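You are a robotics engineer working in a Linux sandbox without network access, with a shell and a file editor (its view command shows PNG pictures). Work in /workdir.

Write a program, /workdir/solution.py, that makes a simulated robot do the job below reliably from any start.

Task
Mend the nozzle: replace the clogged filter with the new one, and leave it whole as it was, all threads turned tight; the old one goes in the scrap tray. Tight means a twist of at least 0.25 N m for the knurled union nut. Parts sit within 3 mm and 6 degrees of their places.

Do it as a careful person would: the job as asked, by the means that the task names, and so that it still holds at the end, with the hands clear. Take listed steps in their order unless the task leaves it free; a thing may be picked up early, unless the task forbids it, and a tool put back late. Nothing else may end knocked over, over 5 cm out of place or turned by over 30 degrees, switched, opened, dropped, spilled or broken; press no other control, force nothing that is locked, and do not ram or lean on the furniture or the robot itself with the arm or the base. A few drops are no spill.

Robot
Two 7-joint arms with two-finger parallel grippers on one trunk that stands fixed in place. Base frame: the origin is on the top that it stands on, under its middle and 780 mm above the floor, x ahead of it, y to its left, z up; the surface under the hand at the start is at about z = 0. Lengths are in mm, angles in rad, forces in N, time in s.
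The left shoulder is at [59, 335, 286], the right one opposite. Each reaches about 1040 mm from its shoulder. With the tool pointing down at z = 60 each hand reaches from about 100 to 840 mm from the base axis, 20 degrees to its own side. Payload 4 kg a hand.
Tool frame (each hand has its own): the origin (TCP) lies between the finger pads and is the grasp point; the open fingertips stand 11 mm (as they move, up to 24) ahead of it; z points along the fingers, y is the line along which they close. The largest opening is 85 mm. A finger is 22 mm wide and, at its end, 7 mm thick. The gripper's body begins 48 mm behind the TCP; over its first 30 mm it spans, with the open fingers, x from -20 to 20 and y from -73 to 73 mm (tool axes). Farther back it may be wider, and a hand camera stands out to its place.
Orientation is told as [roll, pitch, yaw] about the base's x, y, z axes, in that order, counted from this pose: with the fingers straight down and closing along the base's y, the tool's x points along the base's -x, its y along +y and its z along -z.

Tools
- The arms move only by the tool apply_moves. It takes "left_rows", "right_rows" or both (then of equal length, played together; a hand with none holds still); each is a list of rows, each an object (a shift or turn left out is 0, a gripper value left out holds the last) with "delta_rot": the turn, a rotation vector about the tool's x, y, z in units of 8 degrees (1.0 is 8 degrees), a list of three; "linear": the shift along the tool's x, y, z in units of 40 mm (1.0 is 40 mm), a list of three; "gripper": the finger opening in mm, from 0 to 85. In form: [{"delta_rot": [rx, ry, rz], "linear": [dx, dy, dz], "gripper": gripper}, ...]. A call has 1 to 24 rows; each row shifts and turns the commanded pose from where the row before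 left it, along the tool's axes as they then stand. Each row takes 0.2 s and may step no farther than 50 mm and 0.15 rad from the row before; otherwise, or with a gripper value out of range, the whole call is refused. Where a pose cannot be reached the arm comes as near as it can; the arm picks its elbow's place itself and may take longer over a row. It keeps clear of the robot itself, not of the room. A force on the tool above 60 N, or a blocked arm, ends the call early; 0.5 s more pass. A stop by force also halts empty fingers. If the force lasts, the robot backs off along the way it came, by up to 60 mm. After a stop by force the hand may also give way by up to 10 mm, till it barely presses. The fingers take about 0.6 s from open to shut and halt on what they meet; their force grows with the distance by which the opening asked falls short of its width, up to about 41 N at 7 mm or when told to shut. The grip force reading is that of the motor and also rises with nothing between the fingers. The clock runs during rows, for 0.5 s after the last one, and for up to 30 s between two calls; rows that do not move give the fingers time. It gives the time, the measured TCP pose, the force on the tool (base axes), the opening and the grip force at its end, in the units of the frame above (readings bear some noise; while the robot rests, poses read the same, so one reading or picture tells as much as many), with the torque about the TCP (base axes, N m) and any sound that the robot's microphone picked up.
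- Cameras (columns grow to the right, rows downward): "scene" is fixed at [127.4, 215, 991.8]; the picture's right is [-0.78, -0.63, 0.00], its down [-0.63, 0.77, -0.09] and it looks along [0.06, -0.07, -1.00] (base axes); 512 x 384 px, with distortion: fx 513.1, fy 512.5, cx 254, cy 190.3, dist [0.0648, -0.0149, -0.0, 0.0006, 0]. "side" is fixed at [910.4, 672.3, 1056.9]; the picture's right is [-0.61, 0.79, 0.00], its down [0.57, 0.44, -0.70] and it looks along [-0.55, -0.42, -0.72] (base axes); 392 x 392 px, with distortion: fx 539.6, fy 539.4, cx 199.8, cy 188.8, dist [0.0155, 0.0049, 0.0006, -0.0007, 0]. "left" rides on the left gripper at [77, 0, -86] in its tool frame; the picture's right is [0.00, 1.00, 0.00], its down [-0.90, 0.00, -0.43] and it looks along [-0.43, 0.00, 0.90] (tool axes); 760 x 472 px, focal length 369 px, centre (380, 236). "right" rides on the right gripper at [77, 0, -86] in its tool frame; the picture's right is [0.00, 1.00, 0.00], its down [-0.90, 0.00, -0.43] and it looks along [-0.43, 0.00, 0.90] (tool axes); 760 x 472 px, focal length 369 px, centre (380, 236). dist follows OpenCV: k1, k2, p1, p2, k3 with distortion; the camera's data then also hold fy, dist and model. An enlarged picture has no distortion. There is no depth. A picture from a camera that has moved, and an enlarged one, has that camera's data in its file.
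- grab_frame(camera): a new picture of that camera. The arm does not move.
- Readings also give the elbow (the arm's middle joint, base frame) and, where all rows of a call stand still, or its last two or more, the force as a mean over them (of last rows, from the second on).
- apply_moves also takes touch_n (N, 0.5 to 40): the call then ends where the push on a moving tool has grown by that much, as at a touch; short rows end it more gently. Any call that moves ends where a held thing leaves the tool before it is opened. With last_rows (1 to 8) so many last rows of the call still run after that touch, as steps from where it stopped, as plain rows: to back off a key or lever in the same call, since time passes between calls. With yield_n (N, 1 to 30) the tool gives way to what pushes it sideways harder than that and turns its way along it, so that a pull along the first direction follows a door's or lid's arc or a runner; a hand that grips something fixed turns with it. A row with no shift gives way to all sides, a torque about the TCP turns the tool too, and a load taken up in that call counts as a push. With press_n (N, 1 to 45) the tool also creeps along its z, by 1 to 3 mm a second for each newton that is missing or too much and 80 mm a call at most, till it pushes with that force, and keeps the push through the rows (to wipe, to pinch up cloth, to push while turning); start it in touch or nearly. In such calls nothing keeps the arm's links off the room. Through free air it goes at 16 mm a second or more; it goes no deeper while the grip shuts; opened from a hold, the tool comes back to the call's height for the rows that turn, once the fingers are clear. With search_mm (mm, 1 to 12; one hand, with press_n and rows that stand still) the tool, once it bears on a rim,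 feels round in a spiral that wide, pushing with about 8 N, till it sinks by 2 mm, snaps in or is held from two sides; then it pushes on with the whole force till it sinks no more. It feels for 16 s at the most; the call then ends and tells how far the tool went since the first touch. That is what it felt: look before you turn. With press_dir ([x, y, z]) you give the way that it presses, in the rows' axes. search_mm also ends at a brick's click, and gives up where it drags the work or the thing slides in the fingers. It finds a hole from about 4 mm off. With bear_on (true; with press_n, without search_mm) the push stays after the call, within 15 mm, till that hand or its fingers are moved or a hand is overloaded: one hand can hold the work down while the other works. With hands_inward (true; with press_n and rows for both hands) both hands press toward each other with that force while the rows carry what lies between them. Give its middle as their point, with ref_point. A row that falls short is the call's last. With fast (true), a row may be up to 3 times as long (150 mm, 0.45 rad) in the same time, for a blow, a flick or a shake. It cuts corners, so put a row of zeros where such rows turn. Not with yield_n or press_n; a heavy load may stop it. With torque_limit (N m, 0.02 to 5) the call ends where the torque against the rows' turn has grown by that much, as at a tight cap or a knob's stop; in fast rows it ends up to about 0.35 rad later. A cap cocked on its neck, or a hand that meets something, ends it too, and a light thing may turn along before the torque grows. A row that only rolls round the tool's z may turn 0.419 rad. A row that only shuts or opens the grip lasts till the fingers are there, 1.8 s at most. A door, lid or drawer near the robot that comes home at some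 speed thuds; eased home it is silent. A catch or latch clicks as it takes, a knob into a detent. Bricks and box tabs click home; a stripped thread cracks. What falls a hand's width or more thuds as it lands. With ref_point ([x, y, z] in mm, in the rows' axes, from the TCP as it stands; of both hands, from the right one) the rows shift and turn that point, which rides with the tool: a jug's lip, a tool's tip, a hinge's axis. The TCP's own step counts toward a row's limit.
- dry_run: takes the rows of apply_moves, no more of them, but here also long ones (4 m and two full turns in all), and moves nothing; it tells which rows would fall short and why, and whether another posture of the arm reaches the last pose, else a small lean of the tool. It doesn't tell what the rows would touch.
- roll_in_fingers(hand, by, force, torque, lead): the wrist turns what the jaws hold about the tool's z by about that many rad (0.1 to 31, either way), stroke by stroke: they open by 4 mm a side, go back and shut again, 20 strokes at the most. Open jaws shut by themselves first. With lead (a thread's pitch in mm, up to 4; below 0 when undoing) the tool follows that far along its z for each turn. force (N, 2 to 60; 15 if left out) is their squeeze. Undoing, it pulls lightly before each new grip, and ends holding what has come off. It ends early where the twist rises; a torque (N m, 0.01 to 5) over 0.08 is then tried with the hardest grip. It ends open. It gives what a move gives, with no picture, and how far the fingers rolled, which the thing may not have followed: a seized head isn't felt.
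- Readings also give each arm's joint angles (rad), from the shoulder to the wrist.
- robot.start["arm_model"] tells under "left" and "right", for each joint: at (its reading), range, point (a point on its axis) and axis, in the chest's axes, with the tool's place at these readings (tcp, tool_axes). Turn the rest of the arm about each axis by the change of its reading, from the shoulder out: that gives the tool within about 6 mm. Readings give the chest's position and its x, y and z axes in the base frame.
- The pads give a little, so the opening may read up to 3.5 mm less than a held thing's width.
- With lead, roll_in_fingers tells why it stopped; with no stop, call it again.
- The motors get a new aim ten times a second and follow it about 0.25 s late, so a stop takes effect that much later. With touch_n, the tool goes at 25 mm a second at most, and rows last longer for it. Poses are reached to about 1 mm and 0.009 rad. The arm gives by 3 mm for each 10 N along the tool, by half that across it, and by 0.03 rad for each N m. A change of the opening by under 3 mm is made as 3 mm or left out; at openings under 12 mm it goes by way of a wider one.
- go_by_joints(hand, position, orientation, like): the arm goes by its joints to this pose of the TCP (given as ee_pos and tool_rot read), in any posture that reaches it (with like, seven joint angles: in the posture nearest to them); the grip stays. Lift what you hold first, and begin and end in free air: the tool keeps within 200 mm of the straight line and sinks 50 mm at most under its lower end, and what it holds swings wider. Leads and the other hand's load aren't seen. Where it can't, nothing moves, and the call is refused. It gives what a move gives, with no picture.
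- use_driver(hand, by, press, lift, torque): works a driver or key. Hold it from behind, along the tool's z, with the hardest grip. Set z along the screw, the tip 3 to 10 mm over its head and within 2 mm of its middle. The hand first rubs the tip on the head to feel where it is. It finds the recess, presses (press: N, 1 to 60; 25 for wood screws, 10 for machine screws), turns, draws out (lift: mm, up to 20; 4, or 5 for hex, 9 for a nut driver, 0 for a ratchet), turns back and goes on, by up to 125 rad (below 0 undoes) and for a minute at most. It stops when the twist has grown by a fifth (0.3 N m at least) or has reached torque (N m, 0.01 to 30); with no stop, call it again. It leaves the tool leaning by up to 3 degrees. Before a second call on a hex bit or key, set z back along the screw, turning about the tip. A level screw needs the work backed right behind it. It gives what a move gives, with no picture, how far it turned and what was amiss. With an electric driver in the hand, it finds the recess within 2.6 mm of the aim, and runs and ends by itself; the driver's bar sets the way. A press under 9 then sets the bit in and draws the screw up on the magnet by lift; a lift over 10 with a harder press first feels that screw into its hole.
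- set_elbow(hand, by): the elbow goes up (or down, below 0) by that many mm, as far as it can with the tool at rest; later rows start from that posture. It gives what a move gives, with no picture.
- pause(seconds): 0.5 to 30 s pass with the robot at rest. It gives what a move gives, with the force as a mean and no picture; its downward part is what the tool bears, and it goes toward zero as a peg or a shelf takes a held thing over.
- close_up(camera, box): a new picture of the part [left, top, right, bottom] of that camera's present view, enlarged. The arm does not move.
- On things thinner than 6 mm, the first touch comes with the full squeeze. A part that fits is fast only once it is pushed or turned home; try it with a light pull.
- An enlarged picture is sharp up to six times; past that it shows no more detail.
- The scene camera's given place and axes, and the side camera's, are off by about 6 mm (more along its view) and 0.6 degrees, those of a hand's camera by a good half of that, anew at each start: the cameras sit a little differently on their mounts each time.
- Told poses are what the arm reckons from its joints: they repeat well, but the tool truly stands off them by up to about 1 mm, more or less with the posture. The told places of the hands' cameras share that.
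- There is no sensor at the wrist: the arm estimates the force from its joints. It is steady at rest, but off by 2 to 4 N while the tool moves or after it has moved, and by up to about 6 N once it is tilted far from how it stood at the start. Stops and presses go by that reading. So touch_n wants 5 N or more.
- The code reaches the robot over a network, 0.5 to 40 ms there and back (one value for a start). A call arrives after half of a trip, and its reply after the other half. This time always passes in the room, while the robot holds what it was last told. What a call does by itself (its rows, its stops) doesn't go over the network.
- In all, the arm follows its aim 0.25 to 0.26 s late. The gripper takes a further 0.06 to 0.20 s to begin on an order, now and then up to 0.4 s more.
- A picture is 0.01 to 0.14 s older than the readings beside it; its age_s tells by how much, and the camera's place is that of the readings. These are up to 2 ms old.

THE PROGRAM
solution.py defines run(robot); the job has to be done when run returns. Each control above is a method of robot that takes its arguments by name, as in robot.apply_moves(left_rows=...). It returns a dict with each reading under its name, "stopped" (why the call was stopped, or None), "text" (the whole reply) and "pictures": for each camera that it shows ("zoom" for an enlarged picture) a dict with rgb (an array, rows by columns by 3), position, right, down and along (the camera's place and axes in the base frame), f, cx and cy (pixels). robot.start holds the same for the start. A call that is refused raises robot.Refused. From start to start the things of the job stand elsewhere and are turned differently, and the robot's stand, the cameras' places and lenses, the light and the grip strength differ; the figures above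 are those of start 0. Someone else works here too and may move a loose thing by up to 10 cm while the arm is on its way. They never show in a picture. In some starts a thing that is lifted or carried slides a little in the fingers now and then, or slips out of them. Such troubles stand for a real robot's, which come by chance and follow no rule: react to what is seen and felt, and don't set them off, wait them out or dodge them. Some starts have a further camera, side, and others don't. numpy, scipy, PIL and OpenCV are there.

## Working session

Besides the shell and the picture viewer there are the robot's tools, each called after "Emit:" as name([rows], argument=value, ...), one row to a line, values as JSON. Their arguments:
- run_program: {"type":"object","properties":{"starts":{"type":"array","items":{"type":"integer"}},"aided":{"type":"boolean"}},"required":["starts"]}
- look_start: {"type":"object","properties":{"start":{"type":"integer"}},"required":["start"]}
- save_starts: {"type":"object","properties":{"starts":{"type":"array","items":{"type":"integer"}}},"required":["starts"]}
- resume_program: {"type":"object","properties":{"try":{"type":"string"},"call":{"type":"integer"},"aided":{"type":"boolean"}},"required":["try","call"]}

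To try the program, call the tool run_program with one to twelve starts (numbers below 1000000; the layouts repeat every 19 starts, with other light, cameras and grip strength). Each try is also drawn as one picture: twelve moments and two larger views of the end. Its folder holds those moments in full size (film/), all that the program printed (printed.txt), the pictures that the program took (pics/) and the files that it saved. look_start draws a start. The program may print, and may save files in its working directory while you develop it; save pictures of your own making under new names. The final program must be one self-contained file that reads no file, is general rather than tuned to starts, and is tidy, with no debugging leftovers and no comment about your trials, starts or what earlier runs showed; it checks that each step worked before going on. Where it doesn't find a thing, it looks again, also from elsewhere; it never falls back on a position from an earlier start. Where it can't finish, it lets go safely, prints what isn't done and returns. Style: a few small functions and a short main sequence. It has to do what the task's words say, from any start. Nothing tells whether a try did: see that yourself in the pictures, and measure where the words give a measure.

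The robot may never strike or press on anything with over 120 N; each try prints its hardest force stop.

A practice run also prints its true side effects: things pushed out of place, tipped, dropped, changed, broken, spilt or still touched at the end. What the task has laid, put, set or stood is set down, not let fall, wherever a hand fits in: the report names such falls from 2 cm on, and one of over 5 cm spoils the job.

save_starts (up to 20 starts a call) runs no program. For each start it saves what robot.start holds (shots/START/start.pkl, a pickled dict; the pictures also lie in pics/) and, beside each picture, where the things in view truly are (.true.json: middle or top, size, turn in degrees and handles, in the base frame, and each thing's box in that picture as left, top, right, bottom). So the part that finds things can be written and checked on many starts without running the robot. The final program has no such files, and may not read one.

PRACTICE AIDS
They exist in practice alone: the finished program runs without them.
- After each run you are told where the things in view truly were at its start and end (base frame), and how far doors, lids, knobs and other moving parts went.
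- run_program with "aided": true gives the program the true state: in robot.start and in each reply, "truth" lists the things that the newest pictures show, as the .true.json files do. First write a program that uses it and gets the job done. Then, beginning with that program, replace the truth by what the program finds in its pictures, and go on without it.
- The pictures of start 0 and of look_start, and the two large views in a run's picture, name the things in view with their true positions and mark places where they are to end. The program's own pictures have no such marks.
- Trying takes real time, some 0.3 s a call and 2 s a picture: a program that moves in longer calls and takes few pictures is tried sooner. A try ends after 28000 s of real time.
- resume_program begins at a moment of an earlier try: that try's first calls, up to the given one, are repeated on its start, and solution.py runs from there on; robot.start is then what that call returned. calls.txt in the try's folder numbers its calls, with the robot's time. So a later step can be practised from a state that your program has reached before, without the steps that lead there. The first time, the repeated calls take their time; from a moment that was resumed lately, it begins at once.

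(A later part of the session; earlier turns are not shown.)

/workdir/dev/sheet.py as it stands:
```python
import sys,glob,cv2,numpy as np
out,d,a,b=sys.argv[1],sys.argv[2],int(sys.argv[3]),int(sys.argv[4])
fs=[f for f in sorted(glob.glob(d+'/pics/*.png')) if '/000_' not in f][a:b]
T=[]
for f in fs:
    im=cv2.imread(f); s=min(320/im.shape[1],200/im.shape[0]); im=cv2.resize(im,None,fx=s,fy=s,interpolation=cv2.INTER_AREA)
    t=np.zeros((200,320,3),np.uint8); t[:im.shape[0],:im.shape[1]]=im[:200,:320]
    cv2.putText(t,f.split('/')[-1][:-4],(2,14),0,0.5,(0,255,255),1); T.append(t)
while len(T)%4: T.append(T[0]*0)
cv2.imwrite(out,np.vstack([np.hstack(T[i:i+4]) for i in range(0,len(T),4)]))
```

Emit:
run_program(starts=[1010], aided=true)

```text
start 1010: the program ran to its end; ended at 330 s after 197 calls; force stops 0; side effects: none; picture: runs/032_start1010/film.png
truly, at the start (base frame, mm): nozzle holder middle [209.0, 241.0, 32.0], turned -115.0 degrees; new filter middle [215.0, 418.0, 27.0], turned -58.0 degrees; nozzle tip middle [209.0, 241.0, 93.0], turned -115.0 degrees; knurled union nut middle [209.0, 241.0, 65.0], turned -115.0 degrees; scrap tray top [344.0, 358.0, 4.0], turned -95.0 degrees; second near bristle tips middle [464.0, 12.0, 147.0], slid to -0.0 (shut 0.0, open 28.0); first near bristle tips middle [464.0, 44.0, 147.0], slid to -0.0 (shut 0.0, open 28.0); near nipper jaw middle [507.0, 18.0, 171.0], turned to 7.0 degrees (shut 0.0, open 7.0); first left bristle tips middle [483.0, 69.0, 148.0], slid to -0.0 (shut 0.0, open 28.0); far nipper jaw middle [517.0, 18.0, 171.0], turned to 7.0 degrees (shut 0.0, open 7.0); second near bristle tuft middle [464.0, 12.0, 115.0], turned to -0.0 degrees (shut 0.0, open 50.0);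 first near bristle tuft middle [464.0, 44.0, 115.0], turned to 0.0 degrees (shut 0.0, open 50.0); second left bristle tips middle [517.0, 65.0, 148.0], slid to -0.0 (shut 0.0, open 28.0); first left bristle tuft middle [483.0, 69.0, 116.0], turned to 0.0 degrees (shut 0.0, open 50.0); first far bristle tips middle [546.0, 50.0, 148.0], slid to -0.0 (shut 0.0, open 28.0); second far bristle tips middle [552.0, 19.0, 148.0], slid to -0.0 (shut 0.0, open 28.0)
truly, at the end (base frame, mm): nozzle holder middle [208.0, 241.0, 32.0], turned -116.0 degrees; new filter middle [209.0, 241.0, 71.0], turned -44.0 degrees; nozzle tip middle [209.0, 241.0, 93.0], turned -133.0 degrees; knurled union nut middle [208.0, 241.0, 65.0], turned 55.0 degrees; clogged filter middle [345.0, 359.0, 27.0], turned 161.0 degrees; scrap tray top [344.0, 358.0, 4.0], turned -95.0 degrees; air hose middle [439.0, -283.0, 82.0]; pressure knob middle [350.0, -580.0, 112.0], turned to 200.0 degrees (shut 0.0, open 280.0); good bin middle [360.0, 560.0, 30.0], turned -88.0 degrees; finished component middle [401.0, -257.0, 27.0], turned -90.0 degrees; terminal block middle [456.0, -343.0, 7.0], turned -82.0 degrees; terminal block middle [474.0, -364.0, 7.0], turned -72.0 degrees; finished component middle [444.0, -256.0, 27.0], turned -91.0 degrees; reject bin middle [360.0, 690.0, 30.0], turned -90.0 degrees; air hose middle [537.0, -312.0, 34.0]; finished component middle [401.0, -224.0, 27.0], turned -91.0 degrees
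truly, parts that move: second near bristle tips slides from 0 (shut) to 28 (open) mm: -0 at the start, -0 to -0 on the way, -0 at the end; first near bristle tips slides from 0 (shut) to 28 (open) mm: -0 at the start, -0 to -0 on the way, -0 at the end; near nipper jaw turns from 0 (shut) to 7 (open) degrees: 7 at the start, 7 to 7 on the way, 7 at the end; first left bristle tips slides from 0 (shut) to 28 (open) mm: -0 at the start, -0 to -0 on the way, -0 at the end; far nipper jaw turns from 0 (shut) to 7 (open) degrees: 7 at the start, 7 to 7 on the way, 7 at the end; second near bristle tuft turns from 0 (shut) to 50 (open) degrees: -0 at the start, -0 to -0 on the way, -0 at the end; first near bristle tuft turns from 0 (shut) to 50 (open) degrees: 0 at the start, 0 to 0 on the way, 0 at the end; second left bristle tips slides from 0 (shut) to 28 (open) mm: -0 at the start, -0 to -0 on the way, -0 at the end
The clogged filter slipped out of the fingers; trying again.
The nozzle is mended.
```

```bash
cd /workdir && cp final_030.py solution.py; grep -B2 -A5 'torque grew' runs/032_start1010/log.txt | sed -E "s/\['stopped[^]]*\]/STOP/; s/ q3 [-0-9.]+ q7 [-0-9.]+//" | cut -c1-220; tail -14 runs/031_start1010/calls.txt | tr '\n' ';'; for d in runs/01[37]* runs/02[02-8]*; do grep -o 'holder \[[^]]*\] y-\?[0-9]*' $d/log.txt | sed 's/.* y//' | awk 'NR==1{a=$1}{b=$1}END{printf "%d ",b-a}'; done
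```

```text
  t311.3 r p[209.2 241.   78.8] h-2.97 l0.005 o58.5 F[-1.5, 2.4, 0.6] Tz0.11  
  t312.8 r p[208.9 241.   78.7] h-2.97 l0.005 o45.5 F[-2.0, 2.4, 0.9] Tz0.12  
  t316.8 r p[208.8 240.8  78.7] h1.76 l0.003 o44.5 F[-2.1, 1.0, 1.8] Tz-0.67 STOP holder [208, 241, 32] y-116 t0; new [209, 241, 71] y-44 t0; tip [209, 241, 93] y-133 t0; nut [208, 241, 65] y55 t0
  t317.7 r p[208.8 240.5  78.7] h1.75 l0.003 o44.5 F[-1.7, 0.9, 2.8] Tz0.69  
  t318.6 r p[209.4 240.9  78.4] h1.72 l0.003 o66.0 F[-1.4, 2.8, 0.1] Tz0.0  
  t319.6 r p[209.4 240.4 152.6] h1.72 l0.004 o66.0 F[1.0, 1.3, 1.0] Tz-0.12  
  PIC v27_sight.pkl
  FIT sight n13 share 0.72 at [208.82 240.56  -0.21] yaw 64.3 tilt 0.2 moved [-0.7  -0.29 -0.21]
205 322.1 s apply_moves;206 323.0 s apply_moves;207 327.1 s apply_moves;208 328.8 s apply_moves;209 332.7 s apply_moves;210 333.6 s apply_moves;211 334.3 s apply_moves;212 335.0 s apply_moves;213 338.3 s apply_moves;214 339.2 s apply_moves;215 340.2 s apply_moves;216 341.8 s apply_moves;217 341.9 s close_up;218 347.1 s apply_moves;0 0 0 0 -3 -1 0 73 0 0 0 -1 0 -1 0 -1 0 0 0 0 0 -1 0 0 0 0 -1 0 0 0 -1 -3 0 -2 0 0 0 0 0 -2 0 0 1 0 0 0 -2 0 0 -1 0 -1 0 0 0 0 
```

```bash
cd /workdir && cmp solution.py final_030.py && cat src/[a-e]_*.py | cmp - solution.py && echo "final file in place"; grep -n -i 'truth\|open(\|pickle\|aided\|debug\|log(' solution.py; grep -n 'print(' solution.py
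```

```text
final file in place
187:        red, green, blue = np.log(cv2.GaussianBlur(self.rgb, (0, 0), blur) + 15).transpose(2, 0, 1)
1083:            print(f'{str(why).capitalize()}; trying again.')
1101:        print('The nozzle is mended.')
1103:        print(f'Stopped: {why}. Not done: ' + '; '.join(step[0] for step in steps) + '.')
1107:        print(f'The hands may not be clear: {why}.')
```

Emit:
run_program(starts=[20431,57702,318845,904117])

```text
start 20431: the program ran to its end; ended at 357 s after 198 calls; force stops 0; side effects: none; picture: runs/033_start20431/film.png
truly, at the start (base frame, mm): nozzle holder middle [257.0, 264.0, 32.0], turned -78.0 degrees; new filter middle [183.0, 550.0, 27.0], turned -100.0 degrees; nozzle tip middle [257.0, 264.0, 93.0], turned -78.0 degrees; knurled union nut middle [257.0, 264.0, 65.0], turned -78.0 degrees; scrap tray top [310.0, 520.0, 4.0], turned -73.0 degrees; second near bristle tips middle [414.0, 112.0, 147.0], slid to -0.0 (shut 0.0, open 28.0); near nipper jaw middle [457.0, 118.0, 171.0], turned to 7.0 degrees (shut 0.0, open 7.0); far nipper jaw middle [467.0, 118.0, 171.0], turned to 7.0 degrees (shut 0.0, open 7.0); first near bristle tips middle [414.0, 144.0, 147.0], slid to -0.0 (shut 0.0, open 28.0); second near bristle tuft middle [414.0, 112.0, 115.0], turned to -0.0 degrees (shut 0.0, open 50.0); first left bristle tips middle [433.0, 169.0, 148.0], slid to -0.0 (shut 0.0, open 28.0); first near bristle tuft middle [414.0, 144.0, 115.0], turned to 0.0 degrees (shut 0.0, open 50.0); second left bristle tips middle [467.0, 165.0, 148.0], slid to -0.0 (shut 0.0, open 28.0); second far bristle tips middle [502.0, 119.0, 148.0], slid to -0.0 (shut 0.0, open 28.0); first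 far bristle tips middle [496.0, 150.0, 148.0], slid to -0.0 (shut 0.0, open 28.0); first left bristle tuft middle [433.0, 169.0, 116.0], turned to 0.0 degrees (shut 0.0, open 50.0)
truly, at the end (base frame, mm): nozzle holder middle [257.0, 264.0, 32.0], turned -79.0 degrees; new filter middle [257.0, 264.0, 71.0], turned -160.0 degrees; nozzle tip middle [258.0, 264.0, 93.0], turned -79.0 degrees; knurled union nut middle [257.0, 264.0, 65.0], turned 108.0 degrees; scrap tray top [310.0, 520.0, 4.0], turned -73.0 degrees; pressure knob middle [300.0, -480.0, 112.0], turned to 200.0 degrees (shut 0.0, open 280.0); good bin middle [310.0, 660.0, 30.0], turned -88.0 degrees; air hose middle [389.0, -183.0, 82.0]; orange tray middle [310.0, 520.0, 14.0], turned -73.0 degrees; filter stand middle [183.0, 550.0, 7.0], turned -100.0 degrees; air valve middle [300.0, -603.0, 100.0], turned to 90.0 degrees (shut 0.0, open 90.0); terminal block middle [424.0, -264.0, 7.0], turned -72.0 degrees; terminal block middle [406.0, -244.0, 7.0], turned -82.0 degrees; air hose middle [487.0, -212.0, 34.0]; ink pad middle [460.0, 545.0, 8.0], turned -90.0 degrees; reject bin middle [310.0, 790.0, 30.0], turned -90.0 degrees
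truly, parts that move: second near bristle tips slides from 0 (shut) to 28 (open) mm: -0 at the start, -0 to -0 on the way, -0 at the end; near nipper jaw turns from 0 (shut) to 7 (open) degrees: 7 at the start, 7 to 7 on the way, 7 at the end; far nipper jaw turns from 0 (shut) to 7 (open) degrees: 7 at the start, 7 to 7 on the way, 7 at the end; first near bristle tips slides from 0 (shut) to 28 (open) mm: -0 at the start, -0 to -0 on the way, -0 at the end; second near bristle tuft turns from 0 (shut) to 50 (open) degrees: -0 at the start, -0 to -0 on the way, -0 at the end; first left bristle tips slides from 0 (shut) to 28 (open) mm: -0 at the start, -0 to -0 on the way, -0 at the end; first near bristle tuft turns from 0 (shut) to 50 (open) degrees: 0 at the start, 0 to 0 on the way, 0 at the end; second left bristle tips slides from 0 (shut) to 28 (open) mm: -0 at the start, -0 to -0 on the way, -0 at the end
The nozzle is mended.

start 57702: the program ran to its end; ended at 310 s after 190 calls; force stops 0; side effects: none; picture: runs/033_start57702/film.png
truly, at the start (base frame, mm): nozzle holder middle [183.0, 210.0, 32.0], turned -123.0 degrees; new filter middle [198.0, 342.0, 27.0], turned -118.0 degrees; nozzle tip middle [183.0, 210.0, 93.0], turned -123.0 degrees; knurled union nut middle [183.0, 210.0, 65.0], turned -123.0 degrees; scrap tray top [300.0, 367.0, 4.0], turned -87.0 degrees; first near bristle tips middle [414.0, -6.0, 147.0], slid to -0.0 (shut 0.0, open 28.0); first left bristle tips middle [433.0, 19.0, 148.0], slid to -0.0 (shut 0.0, open 28.0); near nipper jaw middle [457.0, -32.0, 171.0], turned to 7.0 degrees (shut 0.0, open 7.0); second near bristle tips middle [414.0, -38.0, 147.0], slid to -0.0 (shut 0.0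, open 28.0); far nipper jaw middle [467.0, -32.0, 171.0], turned to 7.0 degrees (shut 0.0, open 7.0); second left bristle tips middle [467.0, 15.0, 148.0], slid to -0.0 (shut 0.0, open 28.0); first near bristle tuft middle [414.0, -6.0, 115.0], turned to 0.0 degrees (shut 0.0, open 50.0); first left bristle tuft middle [433.0, 19.0, 116.0], turned to 0.0 degrees (shut 0.0, open 50.0); second near bristle tuft middle [414.0, -38.0, 115.0], turned to -0.0 degrees (shut 0.0, open 50.0); first far bristle tips middle [496.0, 0.0, 148.0], slid to -0.0 (shut 0.0, open 28.0); second far bristle tips middle [502.0, -31.0, 148.0], slid to -0.0 (shut 0.0, open 28.0)
truly, at the end (base frame, mm): nozzle holder middle [183.0, 209.0, 32.0], turned -124.0 degrees; new filter middle [182.0, 209.0, 71.0], turned -118.0 degrees; nozzle tip middle [182.0, 209.0, 93.0], turned -122.0 degrees; knurled union nut middle [183.0, 209.0, 65.0], turned 61.0 degrees; clogged filter middle [302.0, 370.0, 27.0], turned -153.0 degrees; scrap tray top [300.0, 367.0, 4.0], turned -87.0 degrees; air hose middle [389.0, -333.0, 82.0]; air hose middle [487.0, -362.0, 34.0]; finished component middle [394.0, -306.0, 27.0], turned -91.0 degrees; reject bin middle [310.0, 640.0, 30.0], turned -90.0 degrees; finished component middle [351.0, -307.0, 27.0], turned -90.0 degrees; terminal block middle [406.0, -393.0, 7.0], turned -82.0 degrees; good bin middle [310.0, 510.0, 30.0], turned -88.0 degrees; terminal block middle [424.0, -414.0, 7.0], turned -72.0 degrees; finished component middle [351.0, -274.0, 27.0], turned -91.0 degrees; finished component middle [448.0, -341.0, 3.0], turned -88.0 degrees
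truly, parts that move: first near bristle tips slides from 0 (shut) to 28 (open) mm: -0 at the start, -0 to -0 on the way, -0 at the end; first left bristle tips slides from 0 (shut) to 28 (open) mm: -0 at the start, -0 to -0 on the way, -0 at the end; near nipper jaw turns from 0 (shut) to 7 (open) degrees: 7 at the start, 7 to 7 on the way, 7 at the end; second near bristle tips slides from 0 (shut) to 28 (open) mm: -0 at the start, -0 to -0 on the way, -0 at the end; far nipper jaw turns from 0 (shut) to 7 (open) degrees: 7 at the start, 7 to 7 on the way, 7 at the end; second left bristle tips slides from 0 (shut) to 28 (open) mm: -0 at the start, -0 to -0 on the way, -0 at the end; first near bristle tuft turns from 0 (shut) to 50 (open) degrees: 0 at the start, 0 to 0 on the way, 0 at the end; first left bristle tuft turns from 0 (shut) to 50 (open) degrees: 0 at the start, 0 to 0 on the way, 0 at the end
The nozzle is mended.

start 318845: the program ran to its end; ended at 357 s after 203 calls; force stops 0; side effects: none; picture: runs/033_start318845/film.png
truly, at the start (base frame, mm): nozzle holder middle [257.0, 264.0, 32.0], turned -78.0 degrees; new filter middle [183.0, 550.0, 27.0], turned -100.0 degrees; nozzle tip middle [257.0, 264.0, 93.0], turned -78.0 degrees; knurled union nut middle [257.0, 264.0, 65.0], turned -78.0 degrees; scrap tray top [310.0, 520.0, 4.0], turned -73.0 degrees; near nipper jaw middle [457.0, 118.0, 171.0], turned to 7.0 degrees (shut 0.0, open 7.0); second near bristle tips middle [414.0, 112.0, 147.0], slid to -0.0 (shut 0.0, open 28.0); far nipper jaw middle [467.0, 118.0, 171.0], turned to 7.0 degrees (shut 0.0, open 7.0); first near bristle tips middle [414.0, 144.0, 147.0], slid to -0.0 (shut 0.0, open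 28.0); second near bristle tuft middle [414.0, 112.0, 115.0], turned to -0.0 degrees (shut 0.0, open 50.0); second far bristle tips middle [502.0, 119.0, 148.0], slid to -0.0 (shut 0.0, open 28.0); first left bristle tips middle [433.0, 169.0, 148.0], slid to -0.0 (shut 0.0, open 28.0); first near bristle tuft middle [414.0, 144.0, 115.0], turned to 0.0 degrees (shut 0.0, open 50.0); second left bristle tips middle [467.0, 165.0, 148.0], slid to -0.0 (shut 0.0, open 28.0); first far bristle tips middle [496.0, 150.0, 148.0], slid to -0.0 (shut 0.0, open 28.0); second far bristle tuft middle [502.0, 119.0, 115.0], turned to -0.0 degrees (shut 0.0, open 50.0)
truly, at the end (base frame, mm): nozzle holder middle [257.0, 264.0, 32.0], turned -79.0 degrees; new filter middle [257.0, 265.0, 71.0], turned -175.0 degrees; nozzle tip middle [257.0, 264.0, 93.0], turned -75.0 degrees; knurled union nut middle [257.0, 264.0, 65.0], turned 110.0 degrees; clogged filter middle [310.0, 520.0, 27.0], turned -33.0 degrees; scrap tray top [310.0, 520.0, 4.0], turned -73.0 degrees; pressure knob middle [300.0, -480.0, 112.0], turned to 200.0 degrees (shut 0.0, open 280.0); good bin middle [310.0, 660.0, 30.0], turned -88.0 degrees; air hose middle [389.0, -183.0, 82.0]; orange tray middle [310.0, 520.0, 14.0], turned -73.0 degrees; filter stand middle [183.0, 550.0, 7.0], turned -100.0 degrees; air valve middle [300.0, -603.0, 100.0], turned to 90.0 degrees (shut 0.0, open 90.0); terminal block middle [424.0, -264.0, 7.0], turned -72.0 degrees; terminal block middle [406.0, -244.0, 7.0], turned -82.0 degrees; air hose middle [487.0, -212.0, 34.0]; reject bin middle [310.0, 790.0, 30.0], turned -90.0 degrees
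truly, parts that move: near nipper jaw turns from 0 (shut) to 7 (open) degrees: 7 at the start, 7 to 7 on the way, 7 at the end; second near bristle tips slides from 0 (shut) to 28 (open) mm: -0 at the start, -0 to -0 on the way, -0 at the end; far nipper jaw turns from 0 (shut) to 7 (open) degrees: 7 at the start, 7 to 7 on the way, 7 at the end; first near bristle tips slides from 0 (shut) to 28 (open) mm: -0 at the start, -0 to -0 on the way, -0 at the end; second near bristle tuft turns from 0 (shut) to 50 (open) degrees: -0 at the start, -0 to -0 on the way, -0 at the end; second far bristle tips slides from 0 (shut) to 28 (open) mm: -0 at the start, -0 to -0 on the way, -0 at the end; first left bristle tips slides from 0 (shut) to 28 (open) mm: -0 at the start, -0 to -0 on the way, -0 at the end; first near bristle tuft turns from 0 (shut) to 50 (open) degrees: 0 at the start, 0 to 0 on the way, 0 at the end
The nozzle is mended.

start 904117: the program ran to its end; ended at 332 s after 195 calls; force stops 0; side effects: none; picture: runs/033_start904117/film.png
truly, at the start (base frame, mm): nozzle holder middle [222.0, -28.0, 32.0], turned -111.0 degrees; new filter middle [189.0, 188.0, 27.0], turned -71.0 degrees; nozzle tip middle [222.0, -28.0, 93.0], turned -111.0 degrees; knurled union nut middle [222.0, -28.0, 65.0], turned -111.0 degrees; scrap tray top [310.0, 141.0, 4.0], turned -77.0 degrees; first left bristle tips middle [433.0, -181.0, 148.0], slid to -0.0 (shut 0.0, open 28.0); second left bristle tips middle [467.0, -185.0, 148.0], slid to -0.0 (shut 0.0, open 28.0); near nipper jaw middle [457.0, -232.0, 171.0], turned to 7.0 degrees (shut 0.0, open 7.0); far nipper jaw middle [467.0, -232.0, 171.0], turned to 7.0 degrees (shut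 0.0, open 7.0); first far bristle tips middle [496.0, -200.0, 148.0], slid to -0.0 (shut 0.0, open 28.0); first near bristle tips middle [414.0, -206.0, 147.0], slid to -0.0 (shut 0.0, open 28.0); first left bristle tuft middle [433.0, -181.0, 116.0], turned to 0.0 degrees (shut 0.0, open 50.0); second left bristle tuft middle [467.0, -185.0, 116.0], turned to 0.0 degrees (shut 0.0, open 50.0); second far bristle tips middle [502.0, -231.0, 148.0], slid to -0.0 (shut 0.0, open 28.0); second near bristle tips middle [414.0, -238.0, 147.0], slid to -0.0 (shut 0.0, open 28.0); first far bristle tuft middle [496.0, -200.0, 115.0], turned to -0.0 degrees (shut 0.0, open 50.0)
truly, at the end (base frame, mm): nozzle holder middle [222.0, -28.0, 32.0], turned -112.0 degrees; new filter middle [223.0, -28.0, 71.0], turned -101.0 degrees; nozzle tip middle [223.0, -28.0, 93.0], turned -53.0 degrees; knurled union nut middle [222.0, -28.0, 65.0], turned 131.0 degrees; clogged filter middle [313.0, 141.0, 27.0], turned -81.0 degrees; scrap tray top [310.0, 141.0, 4.0], turned -77.0 degrees; near nipper jaw middle [457.0, -232.0, 171.0], turned to 7.0 degrees (shut 0.0, open 7.0); far nipper jaw middle [467.0, -232.0, 171.0], turned to 7.0 degrees (shut 0.0, open 7.0); second near bristle tips middle [414.0, -238.0, 147.0], slid to -0.0 (shut 0.0, open 28.0); first near bristle tips middle [414.0, -206.0, 147.0], slid to -0.0 (shut 0.0, open 28.0); second near bristle tuft middle [414.0, -238.0, 115.0], turned to -0.0 degrees (shut 0.0, open 50.0); second far bristle tips middle [502.0, -231.0, 148.0], slid to -0.0 (shut 0.0, open 28.0); first left bristle tips middle [433.0, -181.0, 148.0], slid to -0.0 (shut 0.0, open 28.0); first near bristle tuft middle [414.0, -206.0, 115.0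], turned to 0.0 degrees (shut 0.0, open 50.0); first far bristle tips middle [496.0, -200.0, 148.0], slid to -0.0 (shut 0.0, open 28.0); second left bristle tips middle [467.0, -185.0, 148.0], slid to -0.0 (shut 0.0, open 28.0)
truly, parts that move: first left bristle tips slides from 0 (shut) to 28 (open) mm: -0 at the start, -0 to -0 on the way, -0 at the end; second left bristle tips slides from 0 (shut) to 28 (open) mm: -0 at the start, -0 to -0 on the way, -0 at the end; near nipper jaw turns from 0 (shut) to 7 (open) degrees: 7 at the start, 7 to 7 on the way, 7 at the end; far nipper jaw turns from 0 (shut) to 7 (open) degrees: 7 at the start, 7 to 7 on the way, 7 at the end; first far bristle tips slides from 0 (shut) to 28 (open) mm: -0 at the start, -0 to -0 on the way, -0 at the end; first near bristle tips slides from 0 (shut) to 28 (open) mm: -0 at the start, -0 to -0 on the way, -0 at the end; first left bristle tuft turns from 0 (shut) to 50 (open) degrees: 0 at the start, 0 to 0 on the way, 0 at the end; second left bristle tuft turns from 0 (shut) to 50 (open) degrees: 0 at the start, 0 to 0 on the way, 0 at the end
The nozzle is mended.
```

View /workdir/runs/033_start20431/film.png

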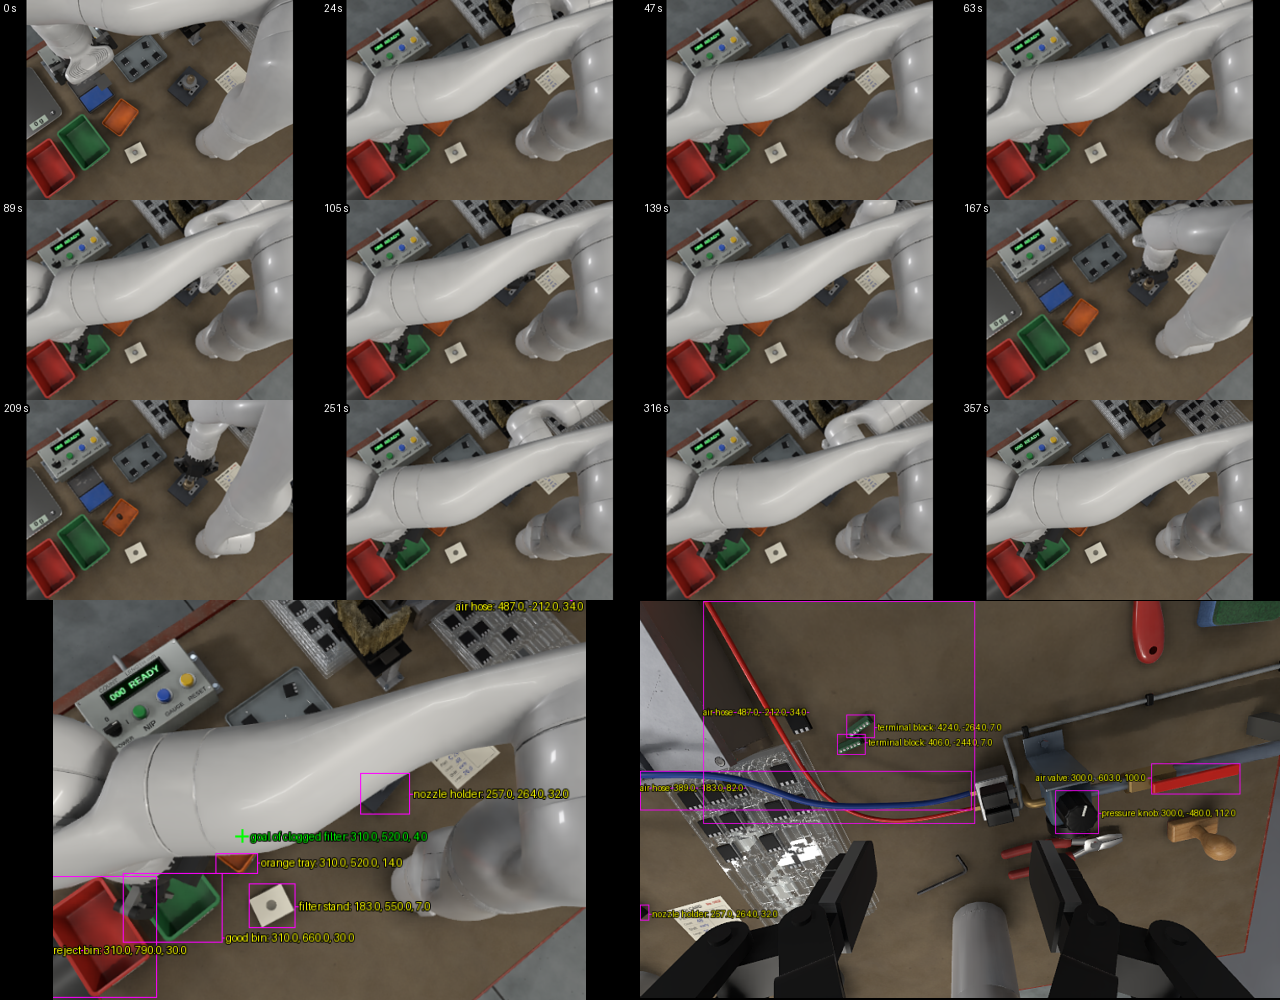

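```bash
cd /workdir && python dev/sheet.py /tmp/a.png runs/033_start20431 17 25; cmp solution.py final_030.py && echo "final file in place"
```

```text
final file in place
```

View /tmp/a.png

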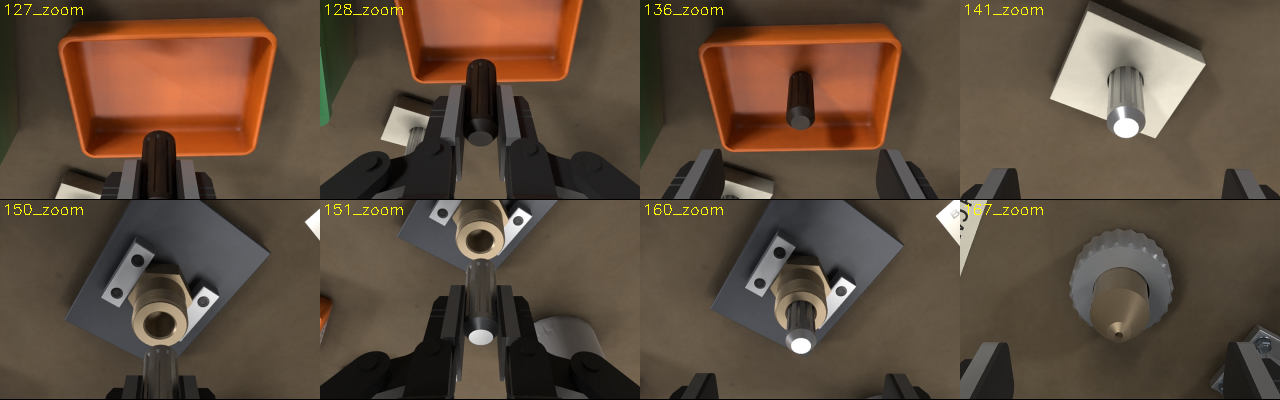

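```bash
cd /workdir && cmp solution.py final_030.py && echo identical && python3 -m py_compile solution.py && echo compiles && wc -l solution.py && grep -nE "open\(|pickle|truth|imwrite|\.save\(" solution.py | head
```

```text
identical
compiles
1107 solution.py
```

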